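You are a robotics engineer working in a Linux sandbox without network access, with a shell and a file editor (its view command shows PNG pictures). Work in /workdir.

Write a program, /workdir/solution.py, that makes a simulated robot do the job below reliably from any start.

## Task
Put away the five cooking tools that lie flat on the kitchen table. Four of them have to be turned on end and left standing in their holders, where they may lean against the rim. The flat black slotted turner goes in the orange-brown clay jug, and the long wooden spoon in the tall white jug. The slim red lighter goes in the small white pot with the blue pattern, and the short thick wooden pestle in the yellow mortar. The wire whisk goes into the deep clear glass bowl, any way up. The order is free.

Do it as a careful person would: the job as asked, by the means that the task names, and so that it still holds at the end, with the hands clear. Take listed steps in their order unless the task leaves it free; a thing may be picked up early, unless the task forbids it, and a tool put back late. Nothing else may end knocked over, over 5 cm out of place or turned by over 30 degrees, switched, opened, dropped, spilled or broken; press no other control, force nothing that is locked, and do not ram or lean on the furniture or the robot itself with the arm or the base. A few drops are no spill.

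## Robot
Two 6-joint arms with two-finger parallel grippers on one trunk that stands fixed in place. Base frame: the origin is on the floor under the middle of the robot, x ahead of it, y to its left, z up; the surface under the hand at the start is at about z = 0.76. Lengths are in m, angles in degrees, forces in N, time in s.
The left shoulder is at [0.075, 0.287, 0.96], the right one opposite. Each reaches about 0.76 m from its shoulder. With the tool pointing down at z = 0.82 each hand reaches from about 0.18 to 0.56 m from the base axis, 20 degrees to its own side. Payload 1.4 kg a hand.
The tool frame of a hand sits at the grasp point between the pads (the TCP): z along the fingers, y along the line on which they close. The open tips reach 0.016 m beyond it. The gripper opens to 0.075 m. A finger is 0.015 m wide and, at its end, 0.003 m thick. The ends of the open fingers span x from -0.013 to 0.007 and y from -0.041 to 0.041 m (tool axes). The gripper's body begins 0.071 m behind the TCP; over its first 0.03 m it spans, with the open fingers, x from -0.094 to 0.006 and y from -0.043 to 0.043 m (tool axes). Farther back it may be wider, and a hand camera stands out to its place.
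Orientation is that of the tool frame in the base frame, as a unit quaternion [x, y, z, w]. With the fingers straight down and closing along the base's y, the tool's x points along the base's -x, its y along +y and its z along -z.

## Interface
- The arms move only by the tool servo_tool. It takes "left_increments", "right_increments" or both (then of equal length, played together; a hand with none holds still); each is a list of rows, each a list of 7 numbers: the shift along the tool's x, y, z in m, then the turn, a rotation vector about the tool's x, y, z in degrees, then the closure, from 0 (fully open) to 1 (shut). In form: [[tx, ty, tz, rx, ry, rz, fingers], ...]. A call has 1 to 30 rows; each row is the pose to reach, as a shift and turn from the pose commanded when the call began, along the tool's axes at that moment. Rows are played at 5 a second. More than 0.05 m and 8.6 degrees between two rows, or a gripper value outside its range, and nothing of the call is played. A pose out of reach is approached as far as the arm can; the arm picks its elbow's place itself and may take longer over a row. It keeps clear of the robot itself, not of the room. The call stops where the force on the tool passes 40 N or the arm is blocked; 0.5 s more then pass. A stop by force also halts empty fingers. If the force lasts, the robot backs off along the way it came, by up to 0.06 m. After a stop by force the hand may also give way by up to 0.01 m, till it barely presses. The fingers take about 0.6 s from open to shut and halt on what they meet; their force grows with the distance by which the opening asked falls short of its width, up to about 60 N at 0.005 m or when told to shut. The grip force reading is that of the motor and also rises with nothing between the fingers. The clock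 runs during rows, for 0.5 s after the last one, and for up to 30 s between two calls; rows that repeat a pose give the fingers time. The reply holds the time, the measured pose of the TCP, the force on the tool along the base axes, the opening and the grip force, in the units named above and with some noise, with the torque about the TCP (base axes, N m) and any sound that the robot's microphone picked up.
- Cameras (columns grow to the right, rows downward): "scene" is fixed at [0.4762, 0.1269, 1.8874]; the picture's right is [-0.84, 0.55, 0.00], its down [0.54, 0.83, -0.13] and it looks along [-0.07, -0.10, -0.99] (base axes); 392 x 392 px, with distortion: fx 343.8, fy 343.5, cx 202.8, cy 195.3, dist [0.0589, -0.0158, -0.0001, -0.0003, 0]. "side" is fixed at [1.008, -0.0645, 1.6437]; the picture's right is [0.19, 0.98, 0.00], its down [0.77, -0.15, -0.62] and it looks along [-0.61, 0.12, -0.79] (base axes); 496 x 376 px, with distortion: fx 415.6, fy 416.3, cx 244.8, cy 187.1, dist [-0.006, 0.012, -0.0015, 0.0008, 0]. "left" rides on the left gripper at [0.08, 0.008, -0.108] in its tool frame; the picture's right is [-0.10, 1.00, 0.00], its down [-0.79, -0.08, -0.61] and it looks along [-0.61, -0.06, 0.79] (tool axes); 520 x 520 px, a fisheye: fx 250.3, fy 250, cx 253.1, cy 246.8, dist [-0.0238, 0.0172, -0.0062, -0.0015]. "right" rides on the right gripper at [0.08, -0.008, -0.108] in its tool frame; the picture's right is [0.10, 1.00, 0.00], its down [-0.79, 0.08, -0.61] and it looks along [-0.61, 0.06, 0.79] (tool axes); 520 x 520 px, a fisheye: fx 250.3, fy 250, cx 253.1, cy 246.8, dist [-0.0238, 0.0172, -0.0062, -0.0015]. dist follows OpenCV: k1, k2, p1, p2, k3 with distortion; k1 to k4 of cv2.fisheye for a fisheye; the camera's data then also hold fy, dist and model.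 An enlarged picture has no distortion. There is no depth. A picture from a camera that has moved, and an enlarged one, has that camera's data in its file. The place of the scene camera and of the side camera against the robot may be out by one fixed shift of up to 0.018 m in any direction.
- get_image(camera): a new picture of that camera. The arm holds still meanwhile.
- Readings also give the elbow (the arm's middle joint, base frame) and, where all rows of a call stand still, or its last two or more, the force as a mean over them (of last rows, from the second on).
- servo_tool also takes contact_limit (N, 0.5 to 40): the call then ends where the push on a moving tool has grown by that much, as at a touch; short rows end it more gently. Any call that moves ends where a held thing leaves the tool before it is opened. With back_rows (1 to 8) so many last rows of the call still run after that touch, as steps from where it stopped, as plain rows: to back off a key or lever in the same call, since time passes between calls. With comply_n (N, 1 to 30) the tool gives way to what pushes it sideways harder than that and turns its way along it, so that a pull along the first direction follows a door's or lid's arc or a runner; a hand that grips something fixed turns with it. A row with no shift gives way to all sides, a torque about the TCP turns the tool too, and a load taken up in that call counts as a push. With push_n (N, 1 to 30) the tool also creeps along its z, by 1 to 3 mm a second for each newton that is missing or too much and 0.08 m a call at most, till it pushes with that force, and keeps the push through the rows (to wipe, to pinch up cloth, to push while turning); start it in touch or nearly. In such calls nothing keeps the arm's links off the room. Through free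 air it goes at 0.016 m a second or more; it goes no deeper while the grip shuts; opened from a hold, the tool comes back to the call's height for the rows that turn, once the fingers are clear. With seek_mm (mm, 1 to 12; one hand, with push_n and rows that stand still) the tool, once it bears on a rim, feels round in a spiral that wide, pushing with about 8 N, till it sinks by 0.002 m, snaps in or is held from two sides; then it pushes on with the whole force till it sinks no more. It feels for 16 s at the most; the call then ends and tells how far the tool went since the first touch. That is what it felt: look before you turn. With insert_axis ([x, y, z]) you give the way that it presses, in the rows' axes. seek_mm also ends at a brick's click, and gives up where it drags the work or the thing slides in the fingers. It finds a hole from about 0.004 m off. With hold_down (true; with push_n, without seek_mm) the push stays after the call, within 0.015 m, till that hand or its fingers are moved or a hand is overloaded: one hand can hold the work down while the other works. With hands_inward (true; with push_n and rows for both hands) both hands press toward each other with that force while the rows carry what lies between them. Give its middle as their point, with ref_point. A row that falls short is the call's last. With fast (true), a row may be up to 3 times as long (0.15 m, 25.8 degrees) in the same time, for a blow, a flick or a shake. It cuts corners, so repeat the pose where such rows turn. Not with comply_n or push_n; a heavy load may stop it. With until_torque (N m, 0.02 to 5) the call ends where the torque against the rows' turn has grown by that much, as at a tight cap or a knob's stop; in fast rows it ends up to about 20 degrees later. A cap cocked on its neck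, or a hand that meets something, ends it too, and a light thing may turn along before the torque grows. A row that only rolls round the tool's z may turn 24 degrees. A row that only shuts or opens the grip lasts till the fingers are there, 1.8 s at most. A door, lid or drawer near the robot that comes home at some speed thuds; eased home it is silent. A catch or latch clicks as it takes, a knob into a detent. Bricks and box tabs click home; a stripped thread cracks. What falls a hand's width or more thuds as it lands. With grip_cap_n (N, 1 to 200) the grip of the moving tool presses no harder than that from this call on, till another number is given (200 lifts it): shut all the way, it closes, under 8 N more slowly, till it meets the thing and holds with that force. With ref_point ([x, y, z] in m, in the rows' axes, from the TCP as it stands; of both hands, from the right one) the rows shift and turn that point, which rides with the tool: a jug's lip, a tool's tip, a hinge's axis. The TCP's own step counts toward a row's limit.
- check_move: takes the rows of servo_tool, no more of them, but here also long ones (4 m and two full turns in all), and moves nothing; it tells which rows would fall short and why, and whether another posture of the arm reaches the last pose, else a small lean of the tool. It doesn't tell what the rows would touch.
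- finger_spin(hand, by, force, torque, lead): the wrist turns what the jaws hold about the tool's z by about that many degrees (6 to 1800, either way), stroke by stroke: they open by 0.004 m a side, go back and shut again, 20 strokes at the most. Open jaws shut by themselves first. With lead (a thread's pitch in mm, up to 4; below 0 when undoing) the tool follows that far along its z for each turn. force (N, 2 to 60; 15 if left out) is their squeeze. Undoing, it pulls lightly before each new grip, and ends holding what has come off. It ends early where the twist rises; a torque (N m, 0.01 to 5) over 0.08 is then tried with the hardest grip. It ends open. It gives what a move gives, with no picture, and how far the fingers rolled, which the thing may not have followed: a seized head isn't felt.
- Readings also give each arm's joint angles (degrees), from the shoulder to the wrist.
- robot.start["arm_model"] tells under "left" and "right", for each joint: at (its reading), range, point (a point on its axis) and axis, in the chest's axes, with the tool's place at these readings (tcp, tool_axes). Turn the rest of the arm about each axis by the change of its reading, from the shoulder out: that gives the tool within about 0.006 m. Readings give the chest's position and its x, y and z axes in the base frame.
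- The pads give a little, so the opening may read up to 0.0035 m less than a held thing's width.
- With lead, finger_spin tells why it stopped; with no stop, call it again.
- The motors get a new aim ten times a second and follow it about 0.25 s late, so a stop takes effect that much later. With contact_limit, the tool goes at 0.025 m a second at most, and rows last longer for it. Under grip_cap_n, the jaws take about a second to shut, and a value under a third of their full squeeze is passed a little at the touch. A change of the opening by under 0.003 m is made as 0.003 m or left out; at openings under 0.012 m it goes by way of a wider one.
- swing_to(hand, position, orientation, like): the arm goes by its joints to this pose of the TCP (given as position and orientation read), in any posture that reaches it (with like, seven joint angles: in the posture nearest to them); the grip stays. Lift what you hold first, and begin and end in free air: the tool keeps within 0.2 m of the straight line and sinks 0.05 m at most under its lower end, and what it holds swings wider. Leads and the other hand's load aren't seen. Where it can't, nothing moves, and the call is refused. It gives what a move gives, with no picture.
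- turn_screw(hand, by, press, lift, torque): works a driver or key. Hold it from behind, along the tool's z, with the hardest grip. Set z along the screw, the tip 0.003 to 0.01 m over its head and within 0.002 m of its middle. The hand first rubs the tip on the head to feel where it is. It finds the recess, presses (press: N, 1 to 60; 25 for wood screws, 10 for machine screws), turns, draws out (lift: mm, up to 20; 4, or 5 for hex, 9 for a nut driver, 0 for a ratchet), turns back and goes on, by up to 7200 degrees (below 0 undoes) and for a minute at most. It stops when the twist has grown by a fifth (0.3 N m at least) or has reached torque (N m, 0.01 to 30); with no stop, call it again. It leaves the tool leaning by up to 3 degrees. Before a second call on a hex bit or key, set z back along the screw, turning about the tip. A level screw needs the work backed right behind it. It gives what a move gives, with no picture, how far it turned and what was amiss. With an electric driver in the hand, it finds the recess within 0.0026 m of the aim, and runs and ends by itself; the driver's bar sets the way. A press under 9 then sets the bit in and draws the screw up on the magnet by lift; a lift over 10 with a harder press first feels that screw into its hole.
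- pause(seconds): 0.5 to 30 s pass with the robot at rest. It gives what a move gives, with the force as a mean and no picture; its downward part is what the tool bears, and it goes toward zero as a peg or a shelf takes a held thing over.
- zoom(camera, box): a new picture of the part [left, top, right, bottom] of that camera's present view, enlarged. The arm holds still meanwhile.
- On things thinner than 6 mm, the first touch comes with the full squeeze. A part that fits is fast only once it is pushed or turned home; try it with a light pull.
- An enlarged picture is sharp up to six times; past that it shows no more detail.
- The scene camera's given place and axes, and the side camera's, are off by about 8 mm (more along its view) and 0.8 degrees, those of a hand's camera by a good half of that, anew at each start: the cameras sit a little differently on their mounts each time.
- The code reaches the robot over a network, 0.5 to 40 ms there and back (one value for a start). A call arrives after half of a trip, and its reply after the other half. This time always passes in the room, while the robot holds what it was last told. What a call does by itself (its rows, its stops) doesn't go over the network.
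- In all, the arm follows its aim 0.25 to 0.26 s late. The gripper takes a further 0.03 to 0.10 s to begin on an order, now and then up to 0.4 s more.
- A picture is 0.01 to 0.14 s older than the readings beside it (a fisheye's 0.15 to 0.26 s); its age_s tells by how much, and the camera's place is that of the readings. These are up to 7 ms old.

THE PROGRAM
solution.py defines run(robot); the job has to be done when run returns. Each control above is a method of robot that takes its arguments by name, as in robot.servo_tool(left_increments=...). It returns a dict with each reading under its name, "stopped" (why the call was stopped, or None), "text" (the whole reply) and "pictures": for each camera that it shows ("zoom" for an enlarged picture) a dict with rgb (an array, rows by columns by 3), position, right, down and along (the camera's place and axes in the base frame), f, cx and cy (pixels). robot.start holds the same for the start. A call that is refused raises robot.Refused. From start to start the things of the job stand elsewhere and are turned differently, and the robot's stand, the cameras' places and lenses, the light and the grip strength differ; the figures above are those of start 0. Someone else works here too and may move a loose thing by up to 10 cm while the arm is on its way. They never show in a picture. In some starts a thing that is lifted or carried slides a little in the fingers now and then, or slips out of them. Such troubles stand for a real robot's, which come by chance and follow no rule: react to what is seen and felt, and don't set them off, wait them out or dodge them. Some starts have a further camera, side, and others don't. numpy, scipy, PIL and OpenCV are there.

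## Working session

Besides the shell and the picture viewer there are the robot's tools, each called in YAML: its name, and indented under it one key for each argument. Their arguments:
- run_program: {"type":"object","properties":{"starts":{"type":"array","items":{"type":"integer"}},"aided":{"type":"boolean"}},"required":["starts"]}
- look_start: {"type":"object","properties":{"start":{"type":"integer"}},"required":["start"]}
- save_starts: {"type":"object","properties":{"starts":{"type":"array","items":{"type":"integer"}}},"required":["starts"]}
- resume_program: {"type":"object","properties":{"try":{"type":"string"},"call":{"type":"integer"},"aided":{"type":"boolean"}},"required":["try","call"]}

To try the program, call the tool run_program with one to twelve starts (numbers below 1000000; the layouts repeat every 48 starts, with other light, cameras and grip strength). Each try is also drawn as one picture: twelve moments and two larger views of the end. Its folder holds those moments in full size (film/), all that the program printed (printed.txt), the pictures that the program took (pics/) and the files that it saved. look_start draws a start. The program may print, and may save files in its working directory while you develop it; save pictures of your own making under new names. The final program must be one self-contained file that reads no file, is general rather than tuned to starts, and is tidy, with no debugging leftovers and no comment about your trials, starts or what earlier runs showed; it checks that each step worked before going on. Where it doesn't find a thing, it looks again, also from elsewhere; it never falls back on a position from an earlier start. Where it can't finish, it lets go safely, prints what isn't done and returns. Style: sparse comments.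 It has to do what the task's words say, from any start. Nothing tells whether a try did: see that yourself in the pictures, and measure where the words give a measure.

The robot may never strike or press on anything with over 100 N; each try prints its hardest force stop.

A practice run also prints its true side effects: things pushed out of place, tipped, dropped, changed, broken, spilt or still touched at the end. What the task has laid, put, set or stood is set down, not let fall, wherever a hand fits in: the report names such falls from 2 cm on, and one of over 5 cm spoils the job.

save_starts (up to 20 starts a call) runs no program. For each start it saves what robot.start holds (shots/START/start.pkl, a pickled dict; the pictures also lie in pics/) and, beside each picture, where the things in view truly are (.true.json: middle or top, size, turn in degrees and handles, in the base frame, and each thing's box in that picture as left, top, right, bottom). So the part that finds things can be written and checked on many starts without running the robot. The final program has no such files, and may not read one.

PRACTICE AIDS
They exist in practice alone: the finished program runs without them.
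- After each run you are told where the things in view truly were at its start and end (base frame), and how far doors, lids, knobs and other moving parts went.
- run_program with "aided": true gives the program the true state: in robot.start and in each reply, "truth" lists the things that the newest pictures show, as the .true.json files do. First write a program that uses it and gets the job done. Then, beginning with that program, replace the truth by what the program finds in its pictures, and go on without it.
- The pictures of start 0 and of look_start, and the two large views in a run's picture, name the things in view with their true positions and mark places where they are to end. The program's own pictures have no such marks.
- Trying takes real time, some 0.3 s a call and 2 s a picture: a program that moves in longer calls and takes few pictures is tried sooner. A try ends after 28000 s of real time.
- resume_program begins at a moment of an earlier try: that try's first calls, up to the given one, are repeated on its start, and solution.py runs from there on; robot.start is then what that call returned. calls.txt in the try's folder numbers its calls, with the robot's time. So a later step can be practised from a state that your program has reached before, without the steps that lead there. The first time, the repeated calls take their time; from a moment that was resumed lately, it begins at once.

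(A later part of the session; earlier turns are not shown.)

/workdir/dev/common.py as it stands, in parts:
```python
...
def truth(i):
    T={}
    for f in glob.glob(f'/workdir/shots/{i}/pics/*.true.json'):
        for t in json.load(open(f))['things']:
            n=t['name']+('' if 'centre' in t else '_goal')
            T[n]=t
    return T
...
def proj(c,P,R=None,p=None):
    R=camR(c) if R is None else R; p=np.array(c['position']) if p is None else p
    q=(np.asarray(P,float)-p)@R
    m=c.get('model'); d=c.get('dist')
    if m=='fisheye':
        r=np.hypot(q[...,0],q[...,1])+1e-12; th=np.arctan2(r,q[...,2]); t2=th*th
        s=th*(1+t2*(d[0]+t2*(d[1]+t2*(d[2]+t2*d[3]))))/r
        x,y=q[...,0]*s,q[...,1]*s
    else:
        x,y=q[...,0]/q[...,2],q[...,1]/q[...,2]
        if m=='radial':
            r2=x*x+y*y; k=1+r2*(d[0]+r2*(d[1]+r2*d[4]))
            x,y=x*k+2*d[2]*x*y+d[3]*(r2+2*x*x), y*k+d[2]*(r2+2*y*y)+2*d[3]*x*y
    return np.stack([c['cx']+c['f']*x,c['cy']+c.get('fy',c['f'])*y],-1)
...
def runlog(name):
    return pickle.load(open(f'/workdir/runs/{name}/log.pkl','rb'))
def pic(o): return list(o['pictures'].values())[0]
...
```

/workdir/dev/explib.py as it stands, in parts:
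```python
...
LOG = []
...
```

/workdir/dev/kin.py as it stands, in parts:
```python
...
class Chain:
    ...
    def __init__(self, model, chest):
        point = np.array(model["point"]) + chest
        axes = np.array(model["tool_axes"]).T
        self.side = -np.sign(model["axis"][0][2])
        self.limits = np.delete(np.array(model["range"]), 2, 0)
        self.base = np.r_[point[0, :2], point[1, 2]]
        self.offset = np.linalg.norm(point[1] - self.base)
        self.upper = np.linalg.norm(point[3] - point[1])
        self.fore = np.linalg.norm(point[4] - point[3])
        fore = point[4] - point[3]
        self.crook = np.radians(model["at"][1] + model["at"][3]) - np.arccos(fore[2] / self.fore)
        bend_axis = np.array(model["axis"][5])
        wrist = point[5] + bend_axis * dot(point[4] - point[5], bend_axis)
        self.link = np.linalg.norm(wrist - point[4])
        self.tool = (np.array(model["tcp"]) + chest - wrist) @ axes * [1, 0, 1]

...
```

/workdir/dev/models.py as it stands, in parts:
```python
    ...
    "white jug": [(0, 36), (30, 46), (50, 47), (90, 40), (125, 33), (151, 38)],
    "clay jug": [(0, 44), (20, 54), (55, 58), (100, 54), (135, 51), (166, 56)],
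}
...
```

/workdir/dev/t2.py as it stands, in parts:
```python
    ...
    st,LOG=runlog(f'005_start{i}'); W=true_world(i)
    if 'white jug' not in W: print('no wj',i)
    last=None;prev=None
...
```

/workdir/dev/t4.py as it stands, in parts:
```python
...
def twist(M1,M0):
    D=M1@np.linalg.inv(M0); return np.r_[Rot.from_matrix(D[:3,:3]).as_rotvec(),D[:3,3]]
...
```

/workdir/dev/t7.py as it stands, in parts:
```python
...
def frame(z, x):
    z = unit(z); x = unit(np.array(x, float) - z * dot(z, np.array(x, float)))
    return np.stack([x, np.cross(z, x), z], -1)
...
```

View /workdir/view/g.png

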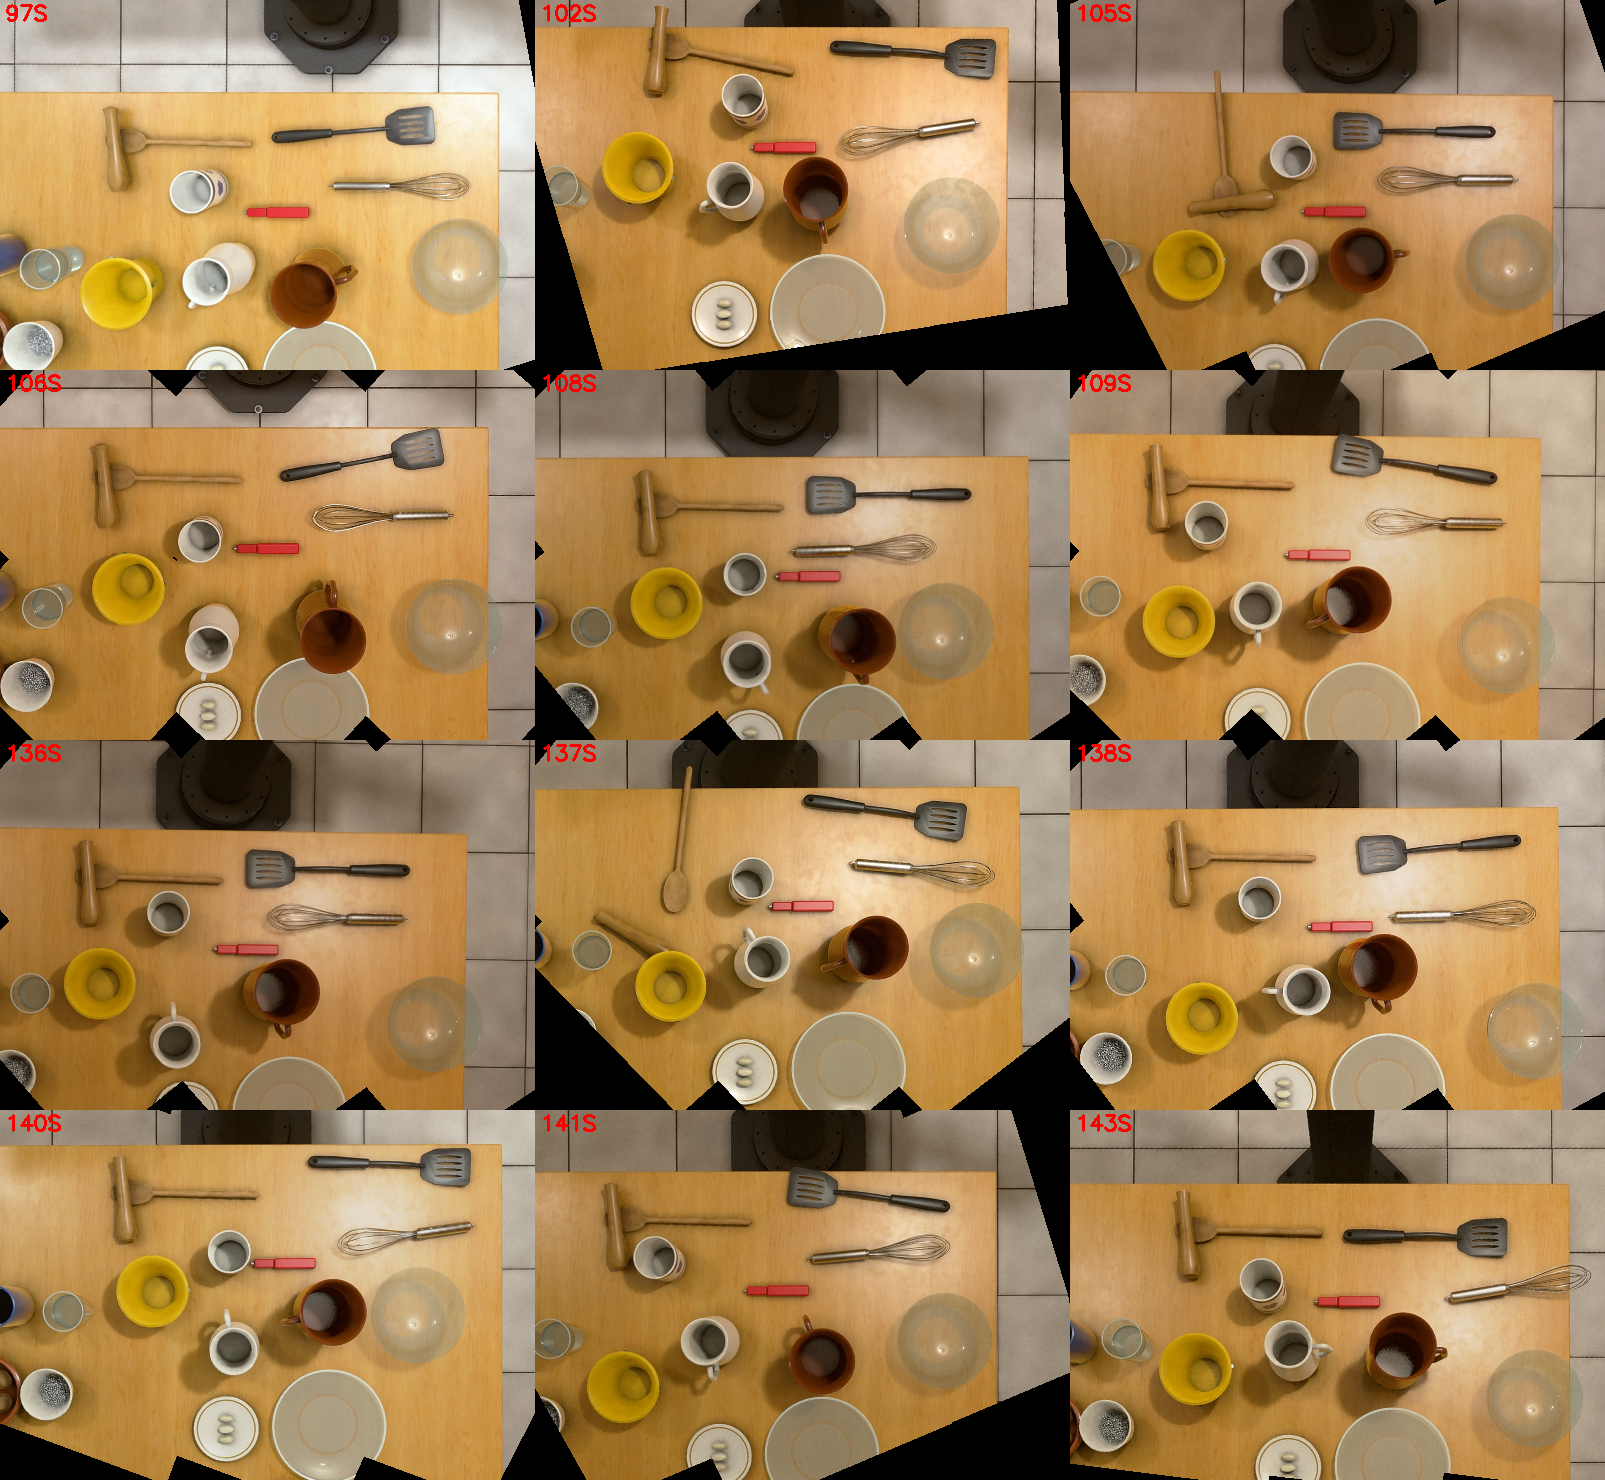

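```bash
cd /workdir/dev; mkdir -p src; cat > src/a_base.py <<'E'
"""Puts five cooking tools away in their holders.

The outlines of known shapes are matched in the pictures of all cameras. The same matches calibrate the
cameras and the arms. Poses are 4 x 4 matrices in the base frame; joints are in degrees.
"""
import cv2
import numpy as np
from scipy.spatial.transform import Rotation as Rot

TABLE = 0.76
UP = np.array([0.0, 0.0, 1.0])


def metres(rows):
    return np.array(rows, float) / 1000


# Stations along each tool in mm: place, half width, half thickness, height of the middle as it lies.
TOOLS = {
    "pestle": metres([(0, 0, 0, 19), (1, 13, 13, 19), (3, 14, 14, 19), (20, 19.5, 19.5, 19), (40, 17.5, 17.5, 19),
                      (70, 13.5, 13.5, 19), (110, 12, 12, 19), (150, 11.5, 11.5, 19), (164, 14, 14, 19),
                      (168, 9, 9, 19), (170, 0, 0, 19)]),
    "lighter": metres([(0, 0, 0, 6), (0.2, 9, 5, 6), (2, 11, 6, 6), (82, 11, 6, 6), (86, 8.8, 5, 6),
                       (123, 8.8, 5, 6), (124, 4, 4, 6), (131, 4, 4, 6), (132, 0, 0, 6)]),
    "whisk": metres([(0, 0, 0, 11), (1, 2, 2, 11), (10, 2, 2, 11), (12, 10.5, 10.5, 11), (120, 10.5, 10.5, 18),
                     (127, 5, 5, 19), (150, 8, 8, 21), (182, 15, 15, 23), (212, 23, 23, 25), (242, 27, 27, 27),
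                     (265, 23, 23, 28), (280, 14, 14, 29), (289, 0, 0, 30)]),
    "spoon": metres([(0, 0, 0, 7), (2, 4.5, 4.5, 7), (6, 6.3, 6.3, 7), (212, 5.2, 5.2, 9), (220, 12, 5, 9),
                     (230, 18.5, 5, 9), (245, 23, 5, 9), (258, 24, 5, 9), (275, 21.5, 4, 9), (290, 13, 3, 9),
                     (299, 0, 0, 9)]),
    "turner": metres([(0, 0, 0, 8), (4, 8.5, 6, 8), (12, 11.7, 7.5, 8), (45, 12, 7.5, 9), (80, 10.5, 7, 10),
                      (121, 8, 6, 11), (123, 4.2, 4, 11), (170, 4.2, 4, 14), (227, 4.2, 4, 8), (228, 20, 2, 6),
                      (233, 24, 2, 6), (257, 36, 2, 4), (316, 38, 2, 3), (324, 33, 2, 3), (327, 25, 2, 3),
                      (327.2, 0, 0, 3)]),
}
# Outer wall of each vessel in mm: height, radius. A cup is any small vessel that isn't part of the job.
VESSELS = {
    "mortar": metres([(0, 45), (50, 52), (88, 66)]),
    "pot": metres([(0, 34), (10, 37), (95, 38)]),
    "bowl": metres([(0, 40), (18, 62), (34, 75), (50, 83), (72, 92)]),
    "white jug": metres([(0, 37), (25, 45), (48, 48), (90, 41), (125, 33), (151, 38)]),
    "clay jug": metres([(0, 44), (20, 53), (55, 57.5), (100, 53.5), (135, 51), (166, 56)]),
    "cup": metres([(0, 31), (95, 38)]),
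}
# Middle line of the jugs' handles in mm: radius, height.
HANDLES = {
    "white jug": metres([(36, 128), (58, 126), (71, 102), (64, 72), (48, 58)]),
    "clay jug": metres([(54, 138), (68, 136), (79, 108), (74, 76), (58, 62)]),
}
HANDLE_RADIUS = 0.005
# Two edges of an open finger as its own camera sees them, in the tool frame.
FINGER_EDGES = [metres([(3.7, 40.7, 15.9), (3.7, 41.3, 13.2), (3.7, 43.8, -1.3), (3.7, 45.9, -11.6), (3.7, 63.9, -55)]),
                metres([(-10.3, 38.7, 15.2), (-13.4, 38.7, 12.1), (-24.5, 38.7, -1.3), (-36, 38.7, -21.9)])]
# Balls that fill the hand, in the tool frame: x, y, z, radius. A finger's y counts from its pad.
FINGER_BALLS = metres([(1, 2, 12, 4), (-7, 2, 11, 4), (0, 3, 1, 6), (-16, 3, 0, 5), (-1, 5, -14, 8), (-27, 4, -14, 6),
                       (-2, 11, -31, 10), (-22, 10, -32, 10), (-43, 8, -32, 8), (-4, 14, -50, 13), (-30, 14, -50, 13),
                       (-57, 13, -49, 12), (-83, 14, -58, 12)])
PALM_BALLS = metres([(x, y, -71, 17) for x in (-78, -44, -6) for y in (-30, 0, 30)]
                    + [(-44, 0, -98, 30), (-44, 0, -126, 30), (-78, 0, -88, 17), (86, 0, -113, 20)]
                    + [(x, 0, -113, 8) for x in (0, 18, 36, 54)])
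OPEN = 0.075


def unit(v):
    v = np.asarray(v, float)
    return v / (np.linalg.norm(v, axis=-1, keepdims=True) + 1e-12)


def dot(a, b):
    return (a * b).sum(-1)


def level(angle):
    angle = np.asarray(angle, float)
    return np.stack([np.cos(angle), np.sin(angle), 0 * angle], -1)


def pose(p=(0, 0, 0), R=np.eye(3)):
    p = np.asarray(p, float)
    M = np.zeros(np.broadcast_shapes(p.shape[:-1], R.shape[:-2]) + (4, 4))
    M[..., :3, :3], M[..., :3, 3], M[..., 3, 3] = R, p, 1
    return M


def turn(vector):
    vector = np.asarray(vector, float)
    return Rot.from_rotvec(vector.reshape(-1, 3)).as_matrix().reshape(vector.shape + (3,))


def axes(x, z):
    """The rotation with this x axis whose z axis is nearest to z."""
    x, z = np.broadcast_arrays(unit(x), z)
    y = unit(np.cross(z, x))
    return np.stack([x, y, np.cross(x, y)], -1)


def step(twist, pivot=np.zeros(3)):
    """The motion of a twist: a rotation vector about the pivot, then a shift."""
    R = turn(twist[..., :3])
    return pose(twist[..., 3:] + pivot - R @ pivot, R)


def twist_of(M):
    return np.r_[Rot.from_matrix(M[:3, :3]).as_rotvec(), M[:3, 3]]


def inverse(M):
    R = np.swapaxes(M[..., :3, :3], -1, -2)
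    return pose(-(R @ M[..., :3, 3:])[..., 0], R)


def carry(M, points):
    return points @ np.swapaxes(M[..., :3, :3], -1, -2) + M[..., None, :3, 3]


def spaced(rows, gap, columns=3):
    """Evenly spaced rows along a polyline."""
    arc = np.r_[0, np.cumsum(np.linalg.norm(np.diff(rows[:, :columns], axis=0), axis=1))]
    at = np.linspace(0, arc[-1], int(arc[-1] / gap) + 2)
    return np.stack([np.interp(at, arc, column) for column in rows.T], -1)


def segments(lines):
    """Middles and directions of the pieces of polylines."""
    lines = np.asarray(lines)
    return (lines[:, 1:] + lines[:, :-1]).reshape(-1, 3) / 2, unit(np.diff(lines, axis=1)).reshape(-1, 3)


def joined(pairs):
    return tuple(np.concatenate(part) for part in zip(*pairs))


def combinations(*values):
    return [grid.ravel() for grid in np.meshgrid(*values, indexing="ij")]


def spread(degrees, millimetres):
    """The standard deviations of a twist."""
    return np.r_[np.radians(np.broadcast_to(degrees, 3)), np.broadcast_to(millimetres, 3) / 1000]


class Unknown:
    """A few numbers to be estimated, which are expected to be near zero."""

    def __init__(self, sigma):
        self.sigma = np.asarray(sigma, float) + 1e-7
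        self.x = np.zeros(len(self.sigma))


class Chain:
    """Closed-form kinematics of one arm. Its joints: yaw, shoulder, elbow, pitch, bend, roll."""

    def __init__(self, model, chest):
        point = np.array(model["point"]) + chest
        self.side = -np.sign(model["axis"][0][2])
        self.limits = np.delete(np.array(model["range"]), 2, 0)
        self.base = np.r_[point[0, :2], point[1, 2]]
        self.offset = np.linalg.norm(point[1] - self.base)
        self.upper = np.linalg.norm(point[3] - point[1])
        self.fore = np.linalg.norm(point[4] - point[3])
        self.crook = np.radians(model["at"][1] + model["at"][3]) - np.arccos((point[4, 2] - point[3, 2]) / self.fore)
        bend_axis = np.array(model["axis"][5])
        wrist = point[5] + bend_axis * dot(point[4] - point[5], bend_axis)
        self.link = np.linalg.norm(wrist - point[4])
        self.tool = np.array(model["tool_axes"]) @ (np.array(model["tcp"]) + chest - wrist) * [1, 0, 1]

    def forward(self, q):
        """The tool's pose, and the points shoulder, elbow, pitch joint and wrist."""
        q = np.radians(q)
        out = level(-self.side * q[..., 0])

        def way(angle):
            return np.sin(angle)[..., None] * out + np.cos(angle)[..., None] * UP

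        shoulder = self.base + self.offset * out
        elbow = shoulder + self.upper * way(q[..., 1])
        knuckle = elbow + self.fore * way(q[..., 1] + q[..., 2] - self.crook)
        pitch = q[..., 1] + q[..., 2] + q[..., 3]
        wrist = knuckle + self.link * way(pitch)
        bend, roll = self.side * (q[..., 4:5] - np.pi / 2), -self.side * q[..., 5:6]
        z = np.cos(bend) * way(pitch) + np.sin(bend) * np.cross(UP, out)
        under = way(pitch + np.pi / 2)
        R = axes(np.cos(roll) * under + np.sin(roll) * np.cross(z, under), z)
        return pose(wrist + R @ self.tool, R), np.stack([shoulder, elbow, knuckle, wrist], -2)

    def inverse(self, M):
        """The joints for a pose, and by how many degrees the arm is short of being stretched straight."""
        wrist = M[..., :3, 3] - M[..., :3, :3] @ self.tool - self.base
        out = unit(wrist * [1, 1, 0])
        x, z = M[..., :3, 0], M[..., :3, 2]
        pitch = np.arctan2(dot(z, out), z[..., 2]) % (2 * np.pi)
        bend = np.arcsin(np.clip(dot(z, np.cross(UP, out)), -1, 1))
        under = np.cos(pitch)[..., None] * out - np.sin(pitch)[..., None] * UP
        roll = np.arctan2(dot(x, np.cross(z, under)), dot(x, under))
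        r = dot(wrist, out) - self.offset - self.link * np.sin(pitch)
        h = wrist[..., 2] - self.link * np.cos(pitch)
        fold = np.arccos(np.clip((r * r + h * h - self.upper ** 2 - self.fore ** 2) / (2 * self.upper * self.fore), -1, 1))
        shoulder = np.arctan2(r, h) - np.arctan2(self.fore * np.sin(fold), self.upper + self.fore * np.cos(fold))
        elbow = fold + self.crook
        q = [-self.side * np.arctan2(out[..., 1], out[..., 0]), shoulder, elbow, pitch - shoulder - elbow,
             np.pi / 2 + self.side * bend, -self.side * roll]
        return np.degrees(np.stack(q, -1)), np.degrees(fold)
E
cat > src/b_things.py <<'E'


class Thing:
    """Something on the table. Its x axis runs along a tool, or from a vessel's axis to its handle."""

    def __init__(self, name, M):
        self.name, self.M = name, M

    def moved(self, M):
        return type(self)(self.name, M)

    @property
    def middle(self):
        return carry(self.M, self.centre[None])[0]

    def outline(self, eye):
        """Points and tangents of the outline as seen from eye."""
        points, tangents = self.own_outline(carry(inverse(self.M), eye[None])[0])
        return carry(self.M, points), tangents @ self.M[:3, :3].T


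class Tool(Thing):
    slack = spread((4, 1.5, 6), (12, 12, 3))

    def __init__(self, name, M):
        super().__init__(name, M)
        self.shape = TOOLS[name]
        self.length = self.shape[-1, 0]
        self.centre = self.axis_at(self.length / 2)

    def axis_at(self, s):
        s = np.asarray(s, float)
        return np.stack([s, 0 * s, np.interp(s, self.shape[:, 0], self.shape[:, 3])], -1)

    def width_at(self, s):
        return 2 * np.interp(s, self.shape[:, 0], self.shape[:, 1])

    def own_outline(self, eye):
        s, a, b, _ = spaced(self.shape, self.length / 60, 2).T
        middle = self.axis_at(s)
        half = np.stack([0 * s, a, b], -1) + 1e-6
        side = half * unit(half * np.cross([1, 0, 0], eye - middle))
        return segments([middle + side, middle - side])

    def own_balls(self):
        s = np.linspace(0.006, self.length - 0.006, int(self.length / 0.012))
        a, b = (np.interp(s, self.shape[:, 0], self.shape[:, k]) for k in (1, 2))
        radius = np.minimum(np.maximum(b, np.minimum(a, 0.007)), np.minimum(s, self.length - s))
        middle, out = self.axis_at(s), (a - radius)[:, None] * [0, 1, 0]
        wide = a - radius > 0.003
        return joined([(middle, radius), ((middle + out)[wide], radius[wide]), ((middle - out)[wide], radius[wide])])

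    def balls(self):
        points, radii = self.own_balls()
        return carry(self.M, points), radii

    def hides(self, points, eye):
        return behind(points, eye, *self.balls())

    def distance(self, points):
        return ball_distance(points, *self.balls())


class Vessel(Thing):
    slack = spread((0, 0, 10), (12, 12, 0))

    def __init__(self, name, M):
        super().__init__(name, M)
        self.wall = VESSELS[name]
        self.height, self.rim = self.wall[-1]
        self.centre = self.height * UP
        self.handle = np.insert(spaced(HANDLES[name], 0.008), 1, 0, 1) if name in HANDLES else np.zeros((0, 3))

    def covers(self, points, eye):
        z = np.linspace(0, self.height, 14)
        t = (z - points[:, 2:]) / (eye[2] - points[:, 2:] + 1e-9)
        xy = points[:, None, :2] + t[..., None] * (eye - points)[:, None, :2]
        return ((np.linalg.norm(xy, axis=-1) < np.interp(z, *self.wall.T) - 0.002) & (t > 0) & (t < 1)).any(1)

    def hides(self, points, eye):
        if self.name == "bowl":
            return np.zeros(len(points), bool)
        own = inverse(self.M)
        return self.covers(carry(own, points), carry(own, eye[None])[0])

    def own_outline(self, eye):
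        out = level(np.linspace(0, 2 * np.pi, 64, endpoint=False))
        parts = []
        z = np.linspace(0.008, self.height - 0.008, 18)
        r = np.interp(z, *self.wall.T)
        slope = np.gradient(r, z)
        c = (r + slope * (eye[2] - z)) / np.hypot(*eye[:2])
        z, r, slope, c = (v[np.abs(c) < 0.8] for v in (z, r, slope, c))
        for sign in (1, -1):
            side = level(np.arctan2(eye[1], eye[0]) + sign * np.arccos(c))
            parts.append((r[:, None] * side + z[:, None] * UP, unit(UP + slope[:, None] * side)))
        if len(self.handle):
            side = HANDLE_RADIUS * unit(np.cross(np.gradient(self.handle, axis=0), eye - self.handle))
            parts.append(segments([self.handle + side, self.handle - side]))
        points, tangents = joined(parts)
        seen = ~self.covers(points, eye)
        return joined([(self.centre + self.rim * out, np.cross(UP, out)), (points[seen], tangents[seen])])

    def distance(self, points):
        own = (points - self.M[:3, 3]) @ self.M[:3, :3]
        r, z = np.hypot(own[..., 0], own[..., 1]), own[..., 2]
        wall = np.abs(r - np.interp(z, *self.wall.T) + 0.0025)
        distance = np.hypot(wall, np.maximum(z - self.height, 0)) - 0.0025
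        if len(self.handle):
            distance = np.minimum(distance, ball_distance(own, self.handle, np.full(len(self.handle), 0.007)))
        return distance


def ball_distance(points, centres, radii):
    """From points to a cluster of balls; only a lower bound where that is far."""
    middle = centres.mean(0)
    distance = np.linalg.norm(points - middle, axis=-1) - (np.linalg.norm(centres - middle, axis=1) + radii).max()
    near = distance < 0.04
    close = points[near] - middle
    squares = dot(close, close)[:, None] - 2 * close @ (centres - middle).T + dot(centres - middle, centres - middle)
    distance[near] = (np.sqrt(np.maximum(squares, 0)) - radii).min(1)
    return distance


def behind(points, eye, centres, radii):
    """Which points lie behind one of the balls."""
    way, centres = points - eye, centres - eye
    along = unit(way) @ centres.T
    between = (along > 0.03) & (along < np.linalg.norm(way, axis=1)[:, None])
    return (between & (dot(centres, centres) - along ** 2 < radii ** 2)).any(1)
E
cat > src/c_vision.py <<'E'


def sample(image, uv):
    flat = uv.reshape(-1, 2).astype(np.float32)
    grid = np.resize(flat, (len(flat) // 1024 + 1, 1024, 2))
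    values = cv2.remap(image, grid, None, cv2.INTER_LINEAR).reshape(-1, *image.shape[2:])
    return values[:len(flat)].reshape(uv.shape[:-1] + image.shape[2:])


def doubled(normal):
    x, y = normal[..., 0], normal[..., 1]
    return np.stack([x * x - y * y, 2 * x * y], -1)


def edge_field(log):
    """Edge strength, 0 to 1, times the cosine and sine of twice the angle of the edge's normal."""
    soft = cv2.GaussianBlur(log, (0, 0), 0.9)
    gx, gy = cv2.Sobel(soft, cv2.CV_32F, 1, 0) / 8, cv2.Sobel(soft, cv2.CV_32F, 0, 1) / 8
    xx, yy, xy = (gx * gx).mean(2), (gy * gy).mean(2), (gx * gy).mean(2)
    size = np.sqrt(xx + yy) + 1e-6
    return np.stack([xx - yy, 2 * xy], -1) / (size * (cv2.dilate(size, np.ones((3, 3), np.uint8)) + 0.025))[..., None]


class Lens:
    def __init__(self, picture):
        self.f = np.array([picture["f"], picture.get("fy", picture["f"])])
        self.c = np.array([picture["cx"], picture["cy"]])
        self.model, self.dist = picture.get("model"), picture.get("dist")
        self.size = np.array(picture["rgb"].shape[1::-1])
        rows = np.array([picture["right"], picture["down"], picture["along"]])
        self.given = pose(picture["position"], axes(rows[0], rows[2]))
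        self.M = self.given

    @property
    def eye(self):
        return self.M[:3, 3]

    def project(self, points):
        q = (points - self.eye) @ self.M[:3, :3]
        r = np.hypot(q[..., 0], q[..., 1]) + 1e-9
        if self.model == "fisheye":
            t = np.minimum(np.arctan2(r, q[..., 2]), 1.3)
            t = t * np.polyval(np.r_[self.dist[::-1], 1], t * t)
        else:
            t = np.minimum(r / np.maximum(q[..., 2], 1e-3), 3)
            if self.model == "radial":
                t = t * np.polyval([self.dist[1], self.dist[0], 1], np.minimum(t * t, 1.5))
        return self.c + self.f * q[..., :2] * (t / r)[..., None]

    def normals(self, points, tangents):
        uv = self.project(points)
        return uv, unit(self.project(points + 1e-4 * tangents) - uv)[..., ::-1] * [-1, 1]


class View(Lens):
    """A picture. place(view) gives its camera's pose from the unknowns; screens are balls that may hide things."""

    def __init__(self, picture, place, unknowns, doubt):
        super().__init__(picture)
        self.log = np.log(picture["rgb"].astype(np.float32) + 25)
        self.soft = cv2.GaussianBlur(self.log, (0, 0), 0.7)
        self.valid = np.zeros(self.log.shape[:2], np.float32)
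        self.valid[3:-3, 3:-3] = 1
        if self.model == "fisheye":
            v, u = np.indices(self.valid.shape)
            self.valid[np.hypot(u - self.c[0], v - self.c[1]) > 1.03 * self.f[0]] = 0
        self.fields = {0: edge_field(self.log) * self.valid[..., None]}
        self.place, self.error = place, Unknown(doubt)
        self.unknowns = unknowns + [self.error]
        self.screens = None
        self.update()

    def update(self):
        self.M = self.place(self)

    def field(self, blur):
        if blur not in self.fields:
            self.fields[blur] = cv2.GaussianBlur(self.fields[0], (0, 0), blur) * np.sqrt(1 + blur * blur / 3)
        return self.fields[blur]

    def outline(self, thing, others=()):
        """The part of a thing's outline that this picture can show."""
        points, tangents = thing.outline(self.eye)
        seen = sample(self.valid, self.project(points)) > 0.99
        if seen.any():
            if self.screens:
                seen &= ~behind(points, self.eye, *self.screens)
            for other in others:
                if other.name != thing.name:
                    seen &= ~other.hides(points, self.eye)
        return points[seen], tangents[seen]

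    def agreement(self, points, tangents, blur=0):
        """For each point, how well an edge of the picture runs along its tangent: -1 to 1."""
        uv, normal = self.normals(points, tangents)
        return dot(sample(self.field(blur), uv), doubled(normal))

    def edges(self, points, tangents, reach):
        """Pixels from each point to the likeliest edge across it, a weight, and pixels per metre of shift."""
        uv, normal = self.normals(points, tangents)
        gain = np.stack([dot(self.project(points + e) - uv, normal) for e in 1e-5 * np.eye(3)], -1) / 1e-5
        steps = np.arange(-np.ceil(reach) - 1, np.ceil(reach) + 1.1, 0.5)
        line = uv[:, None] + steps[:, None] * normal[:, None]
        along = normal[:, None, ::-1] * [1, -1]
        colour = sum(sample(self.soft, line + k * along) for k in (-1.5, 0, 1.5)) / 3
        size = np.sqrt((np.gradient(colour, 0.5, axis=1) ** 2).mean(2)) * (sample(self.valid, line) > 0.99)
        left, mid, right = size[:, :-2], size[:, 1:-1], size[:, 2:]
        peak = (mid >= left) & (mid > right) & (np.minimum(left, right) > 0)
        merit = peak * mid / (mid + 0.03) * np.exp(-(steps[1:-1] / reach) ** 2)
        best = np.arange(len(uv)), merit.argmax(1)
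        bow = np.minimum(left[best] + right[best] - 2 * mid[best], -1e-9)
        offset = steps[1:-1][best[1]] + 0.25 * np.clip((left[best] - right[best]) / bow, -2, 2)
        return offset, merit[best] ** 2 / (1 + (2 * offset / reach) ** 2), gain


def match(thing, views, others=()):
    """The mean agreement of a thing's outline with the pictures, and how many of its points they show."""
    values = np.concatenate([view.agreement(*view.outline(thing, others)) for view in views])
    return values.sum() / max(len(values), 1), len(values)


def climb(sights, motion, sigma, count=1500, blurs=(3, 2, 1, 0.6)):
    """Random search for the x whose motion(x) lays the outlines of sights (view, points, tangents) on edges."""
    random = np.random.default_rng(0)
    best = np.zeros((1, len(sigma)))
    for k, blur in enumerate(blurs):
        x = best[random.integers(len(best), size=count)] + random.normal(size=(count, len(sigma))) * sigma * 0.35 ** k
        x = np.r_[best, x]
        M = motion(x)
        turned = pose(R=M[:, :3, :3])
        score = sum(view.agreement(carry(M, points), carry(turned, tangents), blur).sum(1)
                    for view, points, tangents in sights)
        best = x[np.argsort(0.5 * ((x / (sigma + 1e-9)) ** 2).sum(1) * 0.3 - score)[:max(1, 24 >> 2 * k)]]
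    return best[0]


def fit(views, things, free, unknowns=(), reaches=(4, 3, 2, 2, 1.5)):
    """Adjusts the things in free (name: spread), the views' errors and the unknowns till outlines lie on edges."""
    shifts = {name: Unknown(sigma) for name, sigma in free.items()}
    start = {thing.name: thing.M for thing in things}
    unknowns = list(unknowns) + [view.error for view in views] + list(shifts.values())
    ends = np.cumsum([0] + [len(u.x) for u in unknowns])
    column = dict(zip(unknowns, ends))

    def placed(thing):
        return start[thing.name] @ step(shifts[thing.name].x, thing.centre)

    def jacobian(place, own):
        J, back = np.zeros((6, ends[-1])), inverse(place())
        for u in own:
            for k in range(len(u.x) if u in column else 0):
                u.x[k] += 1e-5
                J[:, column[u] + k] = twist_of(place() @ back) / 1e-5
                u.x[k] -= 1e-5
        return J

    for reach in reaches:
        firm = np.concatenate([u.sigma ** -2 / (1 + ((u.x / u.sigma) ** 2).sum() / 20) for u in unknowns])
        H, g = np.diag(firm), -firm * np.concatenate([u.x for u in unknowns])
        moves = {t.name: jacobian(lambda: placed(t), [shifts[t.name]]) if t.name in free else 0 for t in things}
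        for view in views:
            camera = jacobian(lambda: view.place(view), view.unknowns)
            for thing in things:
                points, tangents = view.outline(thing, things)
                if len(points) > 5:
                    offset, weight, gain = view.edges(points, tangents, reach)
                    weight = weight / (3 + dot(gain, gain) * 0.002 ** 2)
                    rows = np.c_[np.cross(points, gain), gain] @ (moves[thing.name] - camera)
                    H += rows.T @ (weight[:, None] * rows)
                    g += rows.T @ (weight * offset)
        change = np.linalg.solve(H, g)
        for u in unknowns:
            u.x += change[column[u]:column[u] + len(u.x)]
        for thing in things:
            if thing.name in free:
                thing.M = placed(thing)
        for view in views:
            view.update()


class Map:
    """The pictures laid out on a level plane at some height above the table."""
    CELL = 0.0015
    AREA = ((0.14, -0.62), (0.95, 0.62))

    def __init__(self, views, height, area=AREA):
        x, y = (np.arange(low, high, self.CELL) for low, high in zip(*area))
        self.points = np.stack(np.broadcast_arrays(x[None], y[:, None], TABLE + height), -1)
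        field, total = 0, 1e-3
        for view in views:
            uv = view.project(self.points).astype(np.float32)
            weight = cv2.erode(cv2.remap(view.valid, uv, None, cv2.INTER_NEAREST), np.ones((5, 5), np.uint8))
            if view.screens:
                coarse = self.points[::6, ::6]
                clear = ~behind(coarse.reshape(-1, 3), view.eye, *view.screens).reshape(coarse.shape[:2])
                weight *= cv2.resize(clear.astype(np.float32), weight.shape[::-1])
            field = field + weight[..., None] * edge_field(cv2.remap(view.log, uv, None, cv2.INTER_LINEAR))
            total = total + weight
        self.field = field / total[..., None]

    def response(self, field, points, tangents):
        cells = np.round(points[:, :2] / self.CELL).astype(int)
        half = np.abs(cells).max(0)
        kernel = np.zeros((2 * half[1] + 1, 2 * half[0] + 1, 2), np.float32)
        np.add.at(kernel, (cells[:, 1] + half[1], cells[:, 0] + half[0]), -doubled(unit(tangents[:, :2])) / len(cells))
        padded = cv2.copyMakeBorder(field, half[1], half[1], half[0], half[0], cv2.BORDER_CONSTANT)
        return cv2.matchTemplate(padded, kernel, cv2.TM_CCORR)

    def peaks(self, response, count):
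        rows, columns = np.nonzero(response >= cv2.dilate(response, np.ones((15, 15), np.uint8)))
        order = np.argsort(-response[rows, columns])[:count]
        return [(response[i, j], self.points[i, j] * [1, 1, 0] + TABLE * UP) for i, j in zip(rows[order], columns[order])]

    def vessels(self, name, count):
        out = level(np.linspace(0, 2 * np.pi, 120, endpoint=False))
        field = cv2.GaussianBlur(self.field, (0, 0), 0.8)
        response = self.response(field, VESSELS[name][-1, 1] * out, np.cross(UP, out))
        return [Vessel(name, pose(p)) for _, p in self.peaks(response, count)]

    def tools(self, name, count):
        field = cv2.GaussianBlur(self.field, (0, 0), 1.2)
        model, found = Tool(name, pose()), []
        for yaw in np.linspace(0, 2 * np.pi, int(model.length * 300), endpoint=False):
            M = pose(R=turn(yaw * UP)) @ pose(-model.centre * [1, 1, 0])
            response = self.response(field, *model.moved(M).outline(10 * UP))
            found += [(value, model.moved(pose(p) @ M)) for value, p in self.peaks(response, 3)]
        tools = []
        for _, tool in sorted(found, key=lambda pair: -pair[0]):
            if all(np.linalg.norm(tool.middle - t.middle) > 0.02 or dot(tool.M[:3, 0], t.M[:3, 0]) < 0.9 for t in tools):
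                tools.append(tool)
                if len(tools) == count:
                    break
        return tools
E
cat > dv.py <<'E'
from common import *
import time
for f in sorted(glob.glob('/workdir/dev/src/*.py')): exec(compile(open(f).read(),f,'exec'))
np.set_printoptions(precision=2,suppress=True,linewidth=200)
def true_world(i):
    T=truth(i%48)
    if i%48+48<60: T={**truth(i%48+48),**T}
    W={}
    for n,k,add in [('clay jug','clay jug_goal',90),('white jug','milk jug_goal',0),('pot','lighter pot_goal',0),('mortar','mortar_goal',0)]:
        if k in T: W[n]=Vessel(n,pose(np.r_[T[k]['top'][:2],TABLE],turn(np.radians(T[k]['yaw']+add)*UP)))
    if 'white jug' not in W and 'milk jug' in T:
        t=T['milk jug']; a=np.radians(t['yaw']); W['white jug']=Vessel('white jug',pose(np.r_[t['centre'][:2],TABLE]-0.013*level(a),turn(a*UP)))
    W['bowl']=Vessel('bowl',pose(np.r_[T['glass bowl']['centre'][:2],TABLE]))
    for n,k,add in [('turner','turner',0),('spoon','wooden spoon',0),('whisk','whisk',0),('pestle','pestle',-90),('lighter','lighter',-90)]:
        t=T[k]; R=turn([0,0,np.radians(t['yaw']+add)])
        W[n]=Tool(n,pose(np.r_[t['centre'][:2],TABLE+(0.004 if n=='pestle' and t['centre'][2]>0.78 else 0)]-R[:,0]*TOOLS[n][-1,0]/2,R))
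    return W
def rgb(v): return np.clip(np.exp(v.log)-25,0,255).astype(np.uint8)
def draw(v,P,im=None,k=2,col=(0,255,0)):
    if im is None: im=cv2.resize(rgb(v),None,fx=k,fy=k,interpolation=cv2.INTER_CUBIC)
    for u in v.project(P): 
        if np.abs(u).max()<5000: cv2.circle(im,tuple(int(x) for x in np.round((u+0.5)*k-0.5)),1,col,-1)
    return im
RUNS=[f'006_start{i}' for i in [97,102,105,106,108,109,136,137,138,140,141,143]]+[f'005_start{i}' for i in (0,3,4,5)]
E
cat > t8.py <<'E'
from dv import *
for r in RUNS:
    i=int(r.split('start')[1]); st,LOG=runlog(r); W=true_world(i); t0=time.time()
    V=[View(pic(o),lambda v:v.given,[],spread(0,0)) for n,t,k,o in LOG if n=='zoom' and t=='tile']
    m=Map(V,0.01); o=f'{i:3d}'
    for n in list(TOOLS)+list(VESSELS)[:5]:
        C=m.tools(n,4) if n in TOOLS else Map(V,VESSELS[n][-1,0]).vessels(n,4)
        res=[]
        for c in C:
            fit(V,[c],{n:c.slack},reaches=(4,3,2))
            ok=n in W and np.linalg.norm(c.middle-W[n].middle)<0.045 and (n in VESSELS or dot(c.M[:3,0],W[n].M[:3,0])>0.98)
            res.append((match(c,V)[0],ok))
        o+=f' {n[:3]} {max([s for s,k in res if k]+[0]):.2f}/{max([s for s,k in res if not k]+[0]):.2f}'
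    print(o,round(time.time()-t0),flush=True)
E
python3 t8.py
```

```text
 97 pes 0.39/0.40 lig 0.72/0.55 whi 0.46/0.37 spo 0.00/0.55 tur 0.77/0.39 mor 0.60/0.48 pot 0.62/0.59 bow 0.33/0.55 whi 0.32/0.50 cla 0.48/0.60 21
102 pes 0.39/0.43 lig 0.52/0.57 whi 0.45/0.43 spo 0.00/0.60 tur 0.57/0.40 mor 0.63/0.51 pot 0.55/0.49 bow 0.51/0.31 whi 0.38/0.35 cla 0.57/0.46 19
105 pes 0.48/0.40 lig 0.64/0.66 whi 0.51/0.36 spo 0.00/0.53 tur 0.58/0.35 mor 0.66/0.24 pot 0.69/0.55 bow 0.36/0.33 whi 0.42/0.49 cla 0.48/0.53 21
106 pes 0.43/0.37 lig 0.67/0.58 whi 0.51/0.34 spo 0.00/0.55 tur 0.50/0.31 mor 0.58/0.48 pot 0.67/0.53 bow 0.42/0.30 whi 0.38/0.54 cla 0.59/0.58 21
108 pes 0.54/0.43 lig 0.63/0.55 whi 0.44/0.36 spo 0.00/0.52 tur 0.69/0.33 mor 0.68/0.28 pot 0.67/0.59 bow 0.40/0.36 whi 0.51/0.59 cla 0.56/0.72 21
109 pes 0.53/0.48 lig 0.55/0.58 whi 0.46/0.37 spo 0.00/0.56 tur 0.65/0.41 mor 0.57/0.62 pot 0.62/0.61 bow 0.40/0.24 whi 0.47/0.53 cla 0.53/0.79 21
136 pes 0.54/0.46 lig 0.64/0.61 whi 0.48/0.36 spo 0.00/0.52 tur 0.61/0.42 mor 0.70/0.33 pot 0.62/0.65 bow 0.36/0.29 whi 0.41/0.49 cla 0.54/0.34 21
137 pes 0.00/0.40 lig 0.57/0.62 whi 0.56/0.39 spo 0.46/0.50 tur 0.47/0.36 mor 0.68/0.60 pot 0.52/0.73 bow 0.33/0.24 whi 0.48/0.47 cla 0.49/0.61 20
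138 pes 0.50/0.46 lig 0.62/0.57 whi 0.47/0.39 spo 0.00/0.53 tur 0.62/0.35 mor 0.61/0.50 pot 0.68/0.63 bow 0.39/0.28 whi 0.00/0.47 cla 0.48/0.81 21
140 pes 0.50/0.47 lig 0.54/0.58 whi 0.41/0.39 spo 0.00/0.51 tur 0.61/0.33 mor 0.66/0.46 pot 0.72/0.65 bow 0.30/0.27 whi 0.35/0.43 cla 0.47/0.51 22
141 pes 0.45/0.42 lig 0.55/0.58 whi 0.55/0.39 spo 0.00/0.53 tur 0.60/0.40 mor 0.64/0.46 pot 0.62/0.56 bow 0.35/0.32 whi 0.43/0.46 cla 0.48/0.72 20
143 pes 0.42/0.41 lig 0.53/0.57 whi 0.46/0.36 spo 0.42/0.54 tur 0.50/0.38 mor 0.65/0.61 pot 0.61/0.49 bow 0.45/0.27 whi 0.44/0.42 cla 0.53/0.85 19
  0 pes 0.36/0.43 lig 0.68/0.62 whi 0.45/0.35 spo 0.00/0.50 tur 0.78/0.40 mor 0.67/0.50 pot 0.66/0.53 bow 0.29/0.31 whi 0.37/0.50 cla 0.49/0.65 20
  3 pes 0.47/0.40 lig 0.59/0.58 whi 0.53/0.35 spo 0.00/0.49 tur 0.66/0.34 mor 0.75/0.42 pot 0.70/0.61 bow 0.32/0.28 whi 0.44/0.39 cla 0.52/0.59 19
  4 pes 0.41/0.40 lig 0.59/0.60 whi 0.43/0.35 spo 0.00/0.51 tur 0.57/0.39 mor 0.66/0.48 pot 0.64/0.56 bow 0.38/0.38 whi 0.37/0.47 cla 0.39/0.43 20
  5 pes 0.33/0.43 lig 0.70/0.53 whi 0.45/0.32 spo 0.00/0.48 tur 0.69/0.34 mor 0.61/0.52 pot 0.61/0.56 bow 0.57/0.27 whi 0.40/0.48 cla 0.61/0.63 19
```

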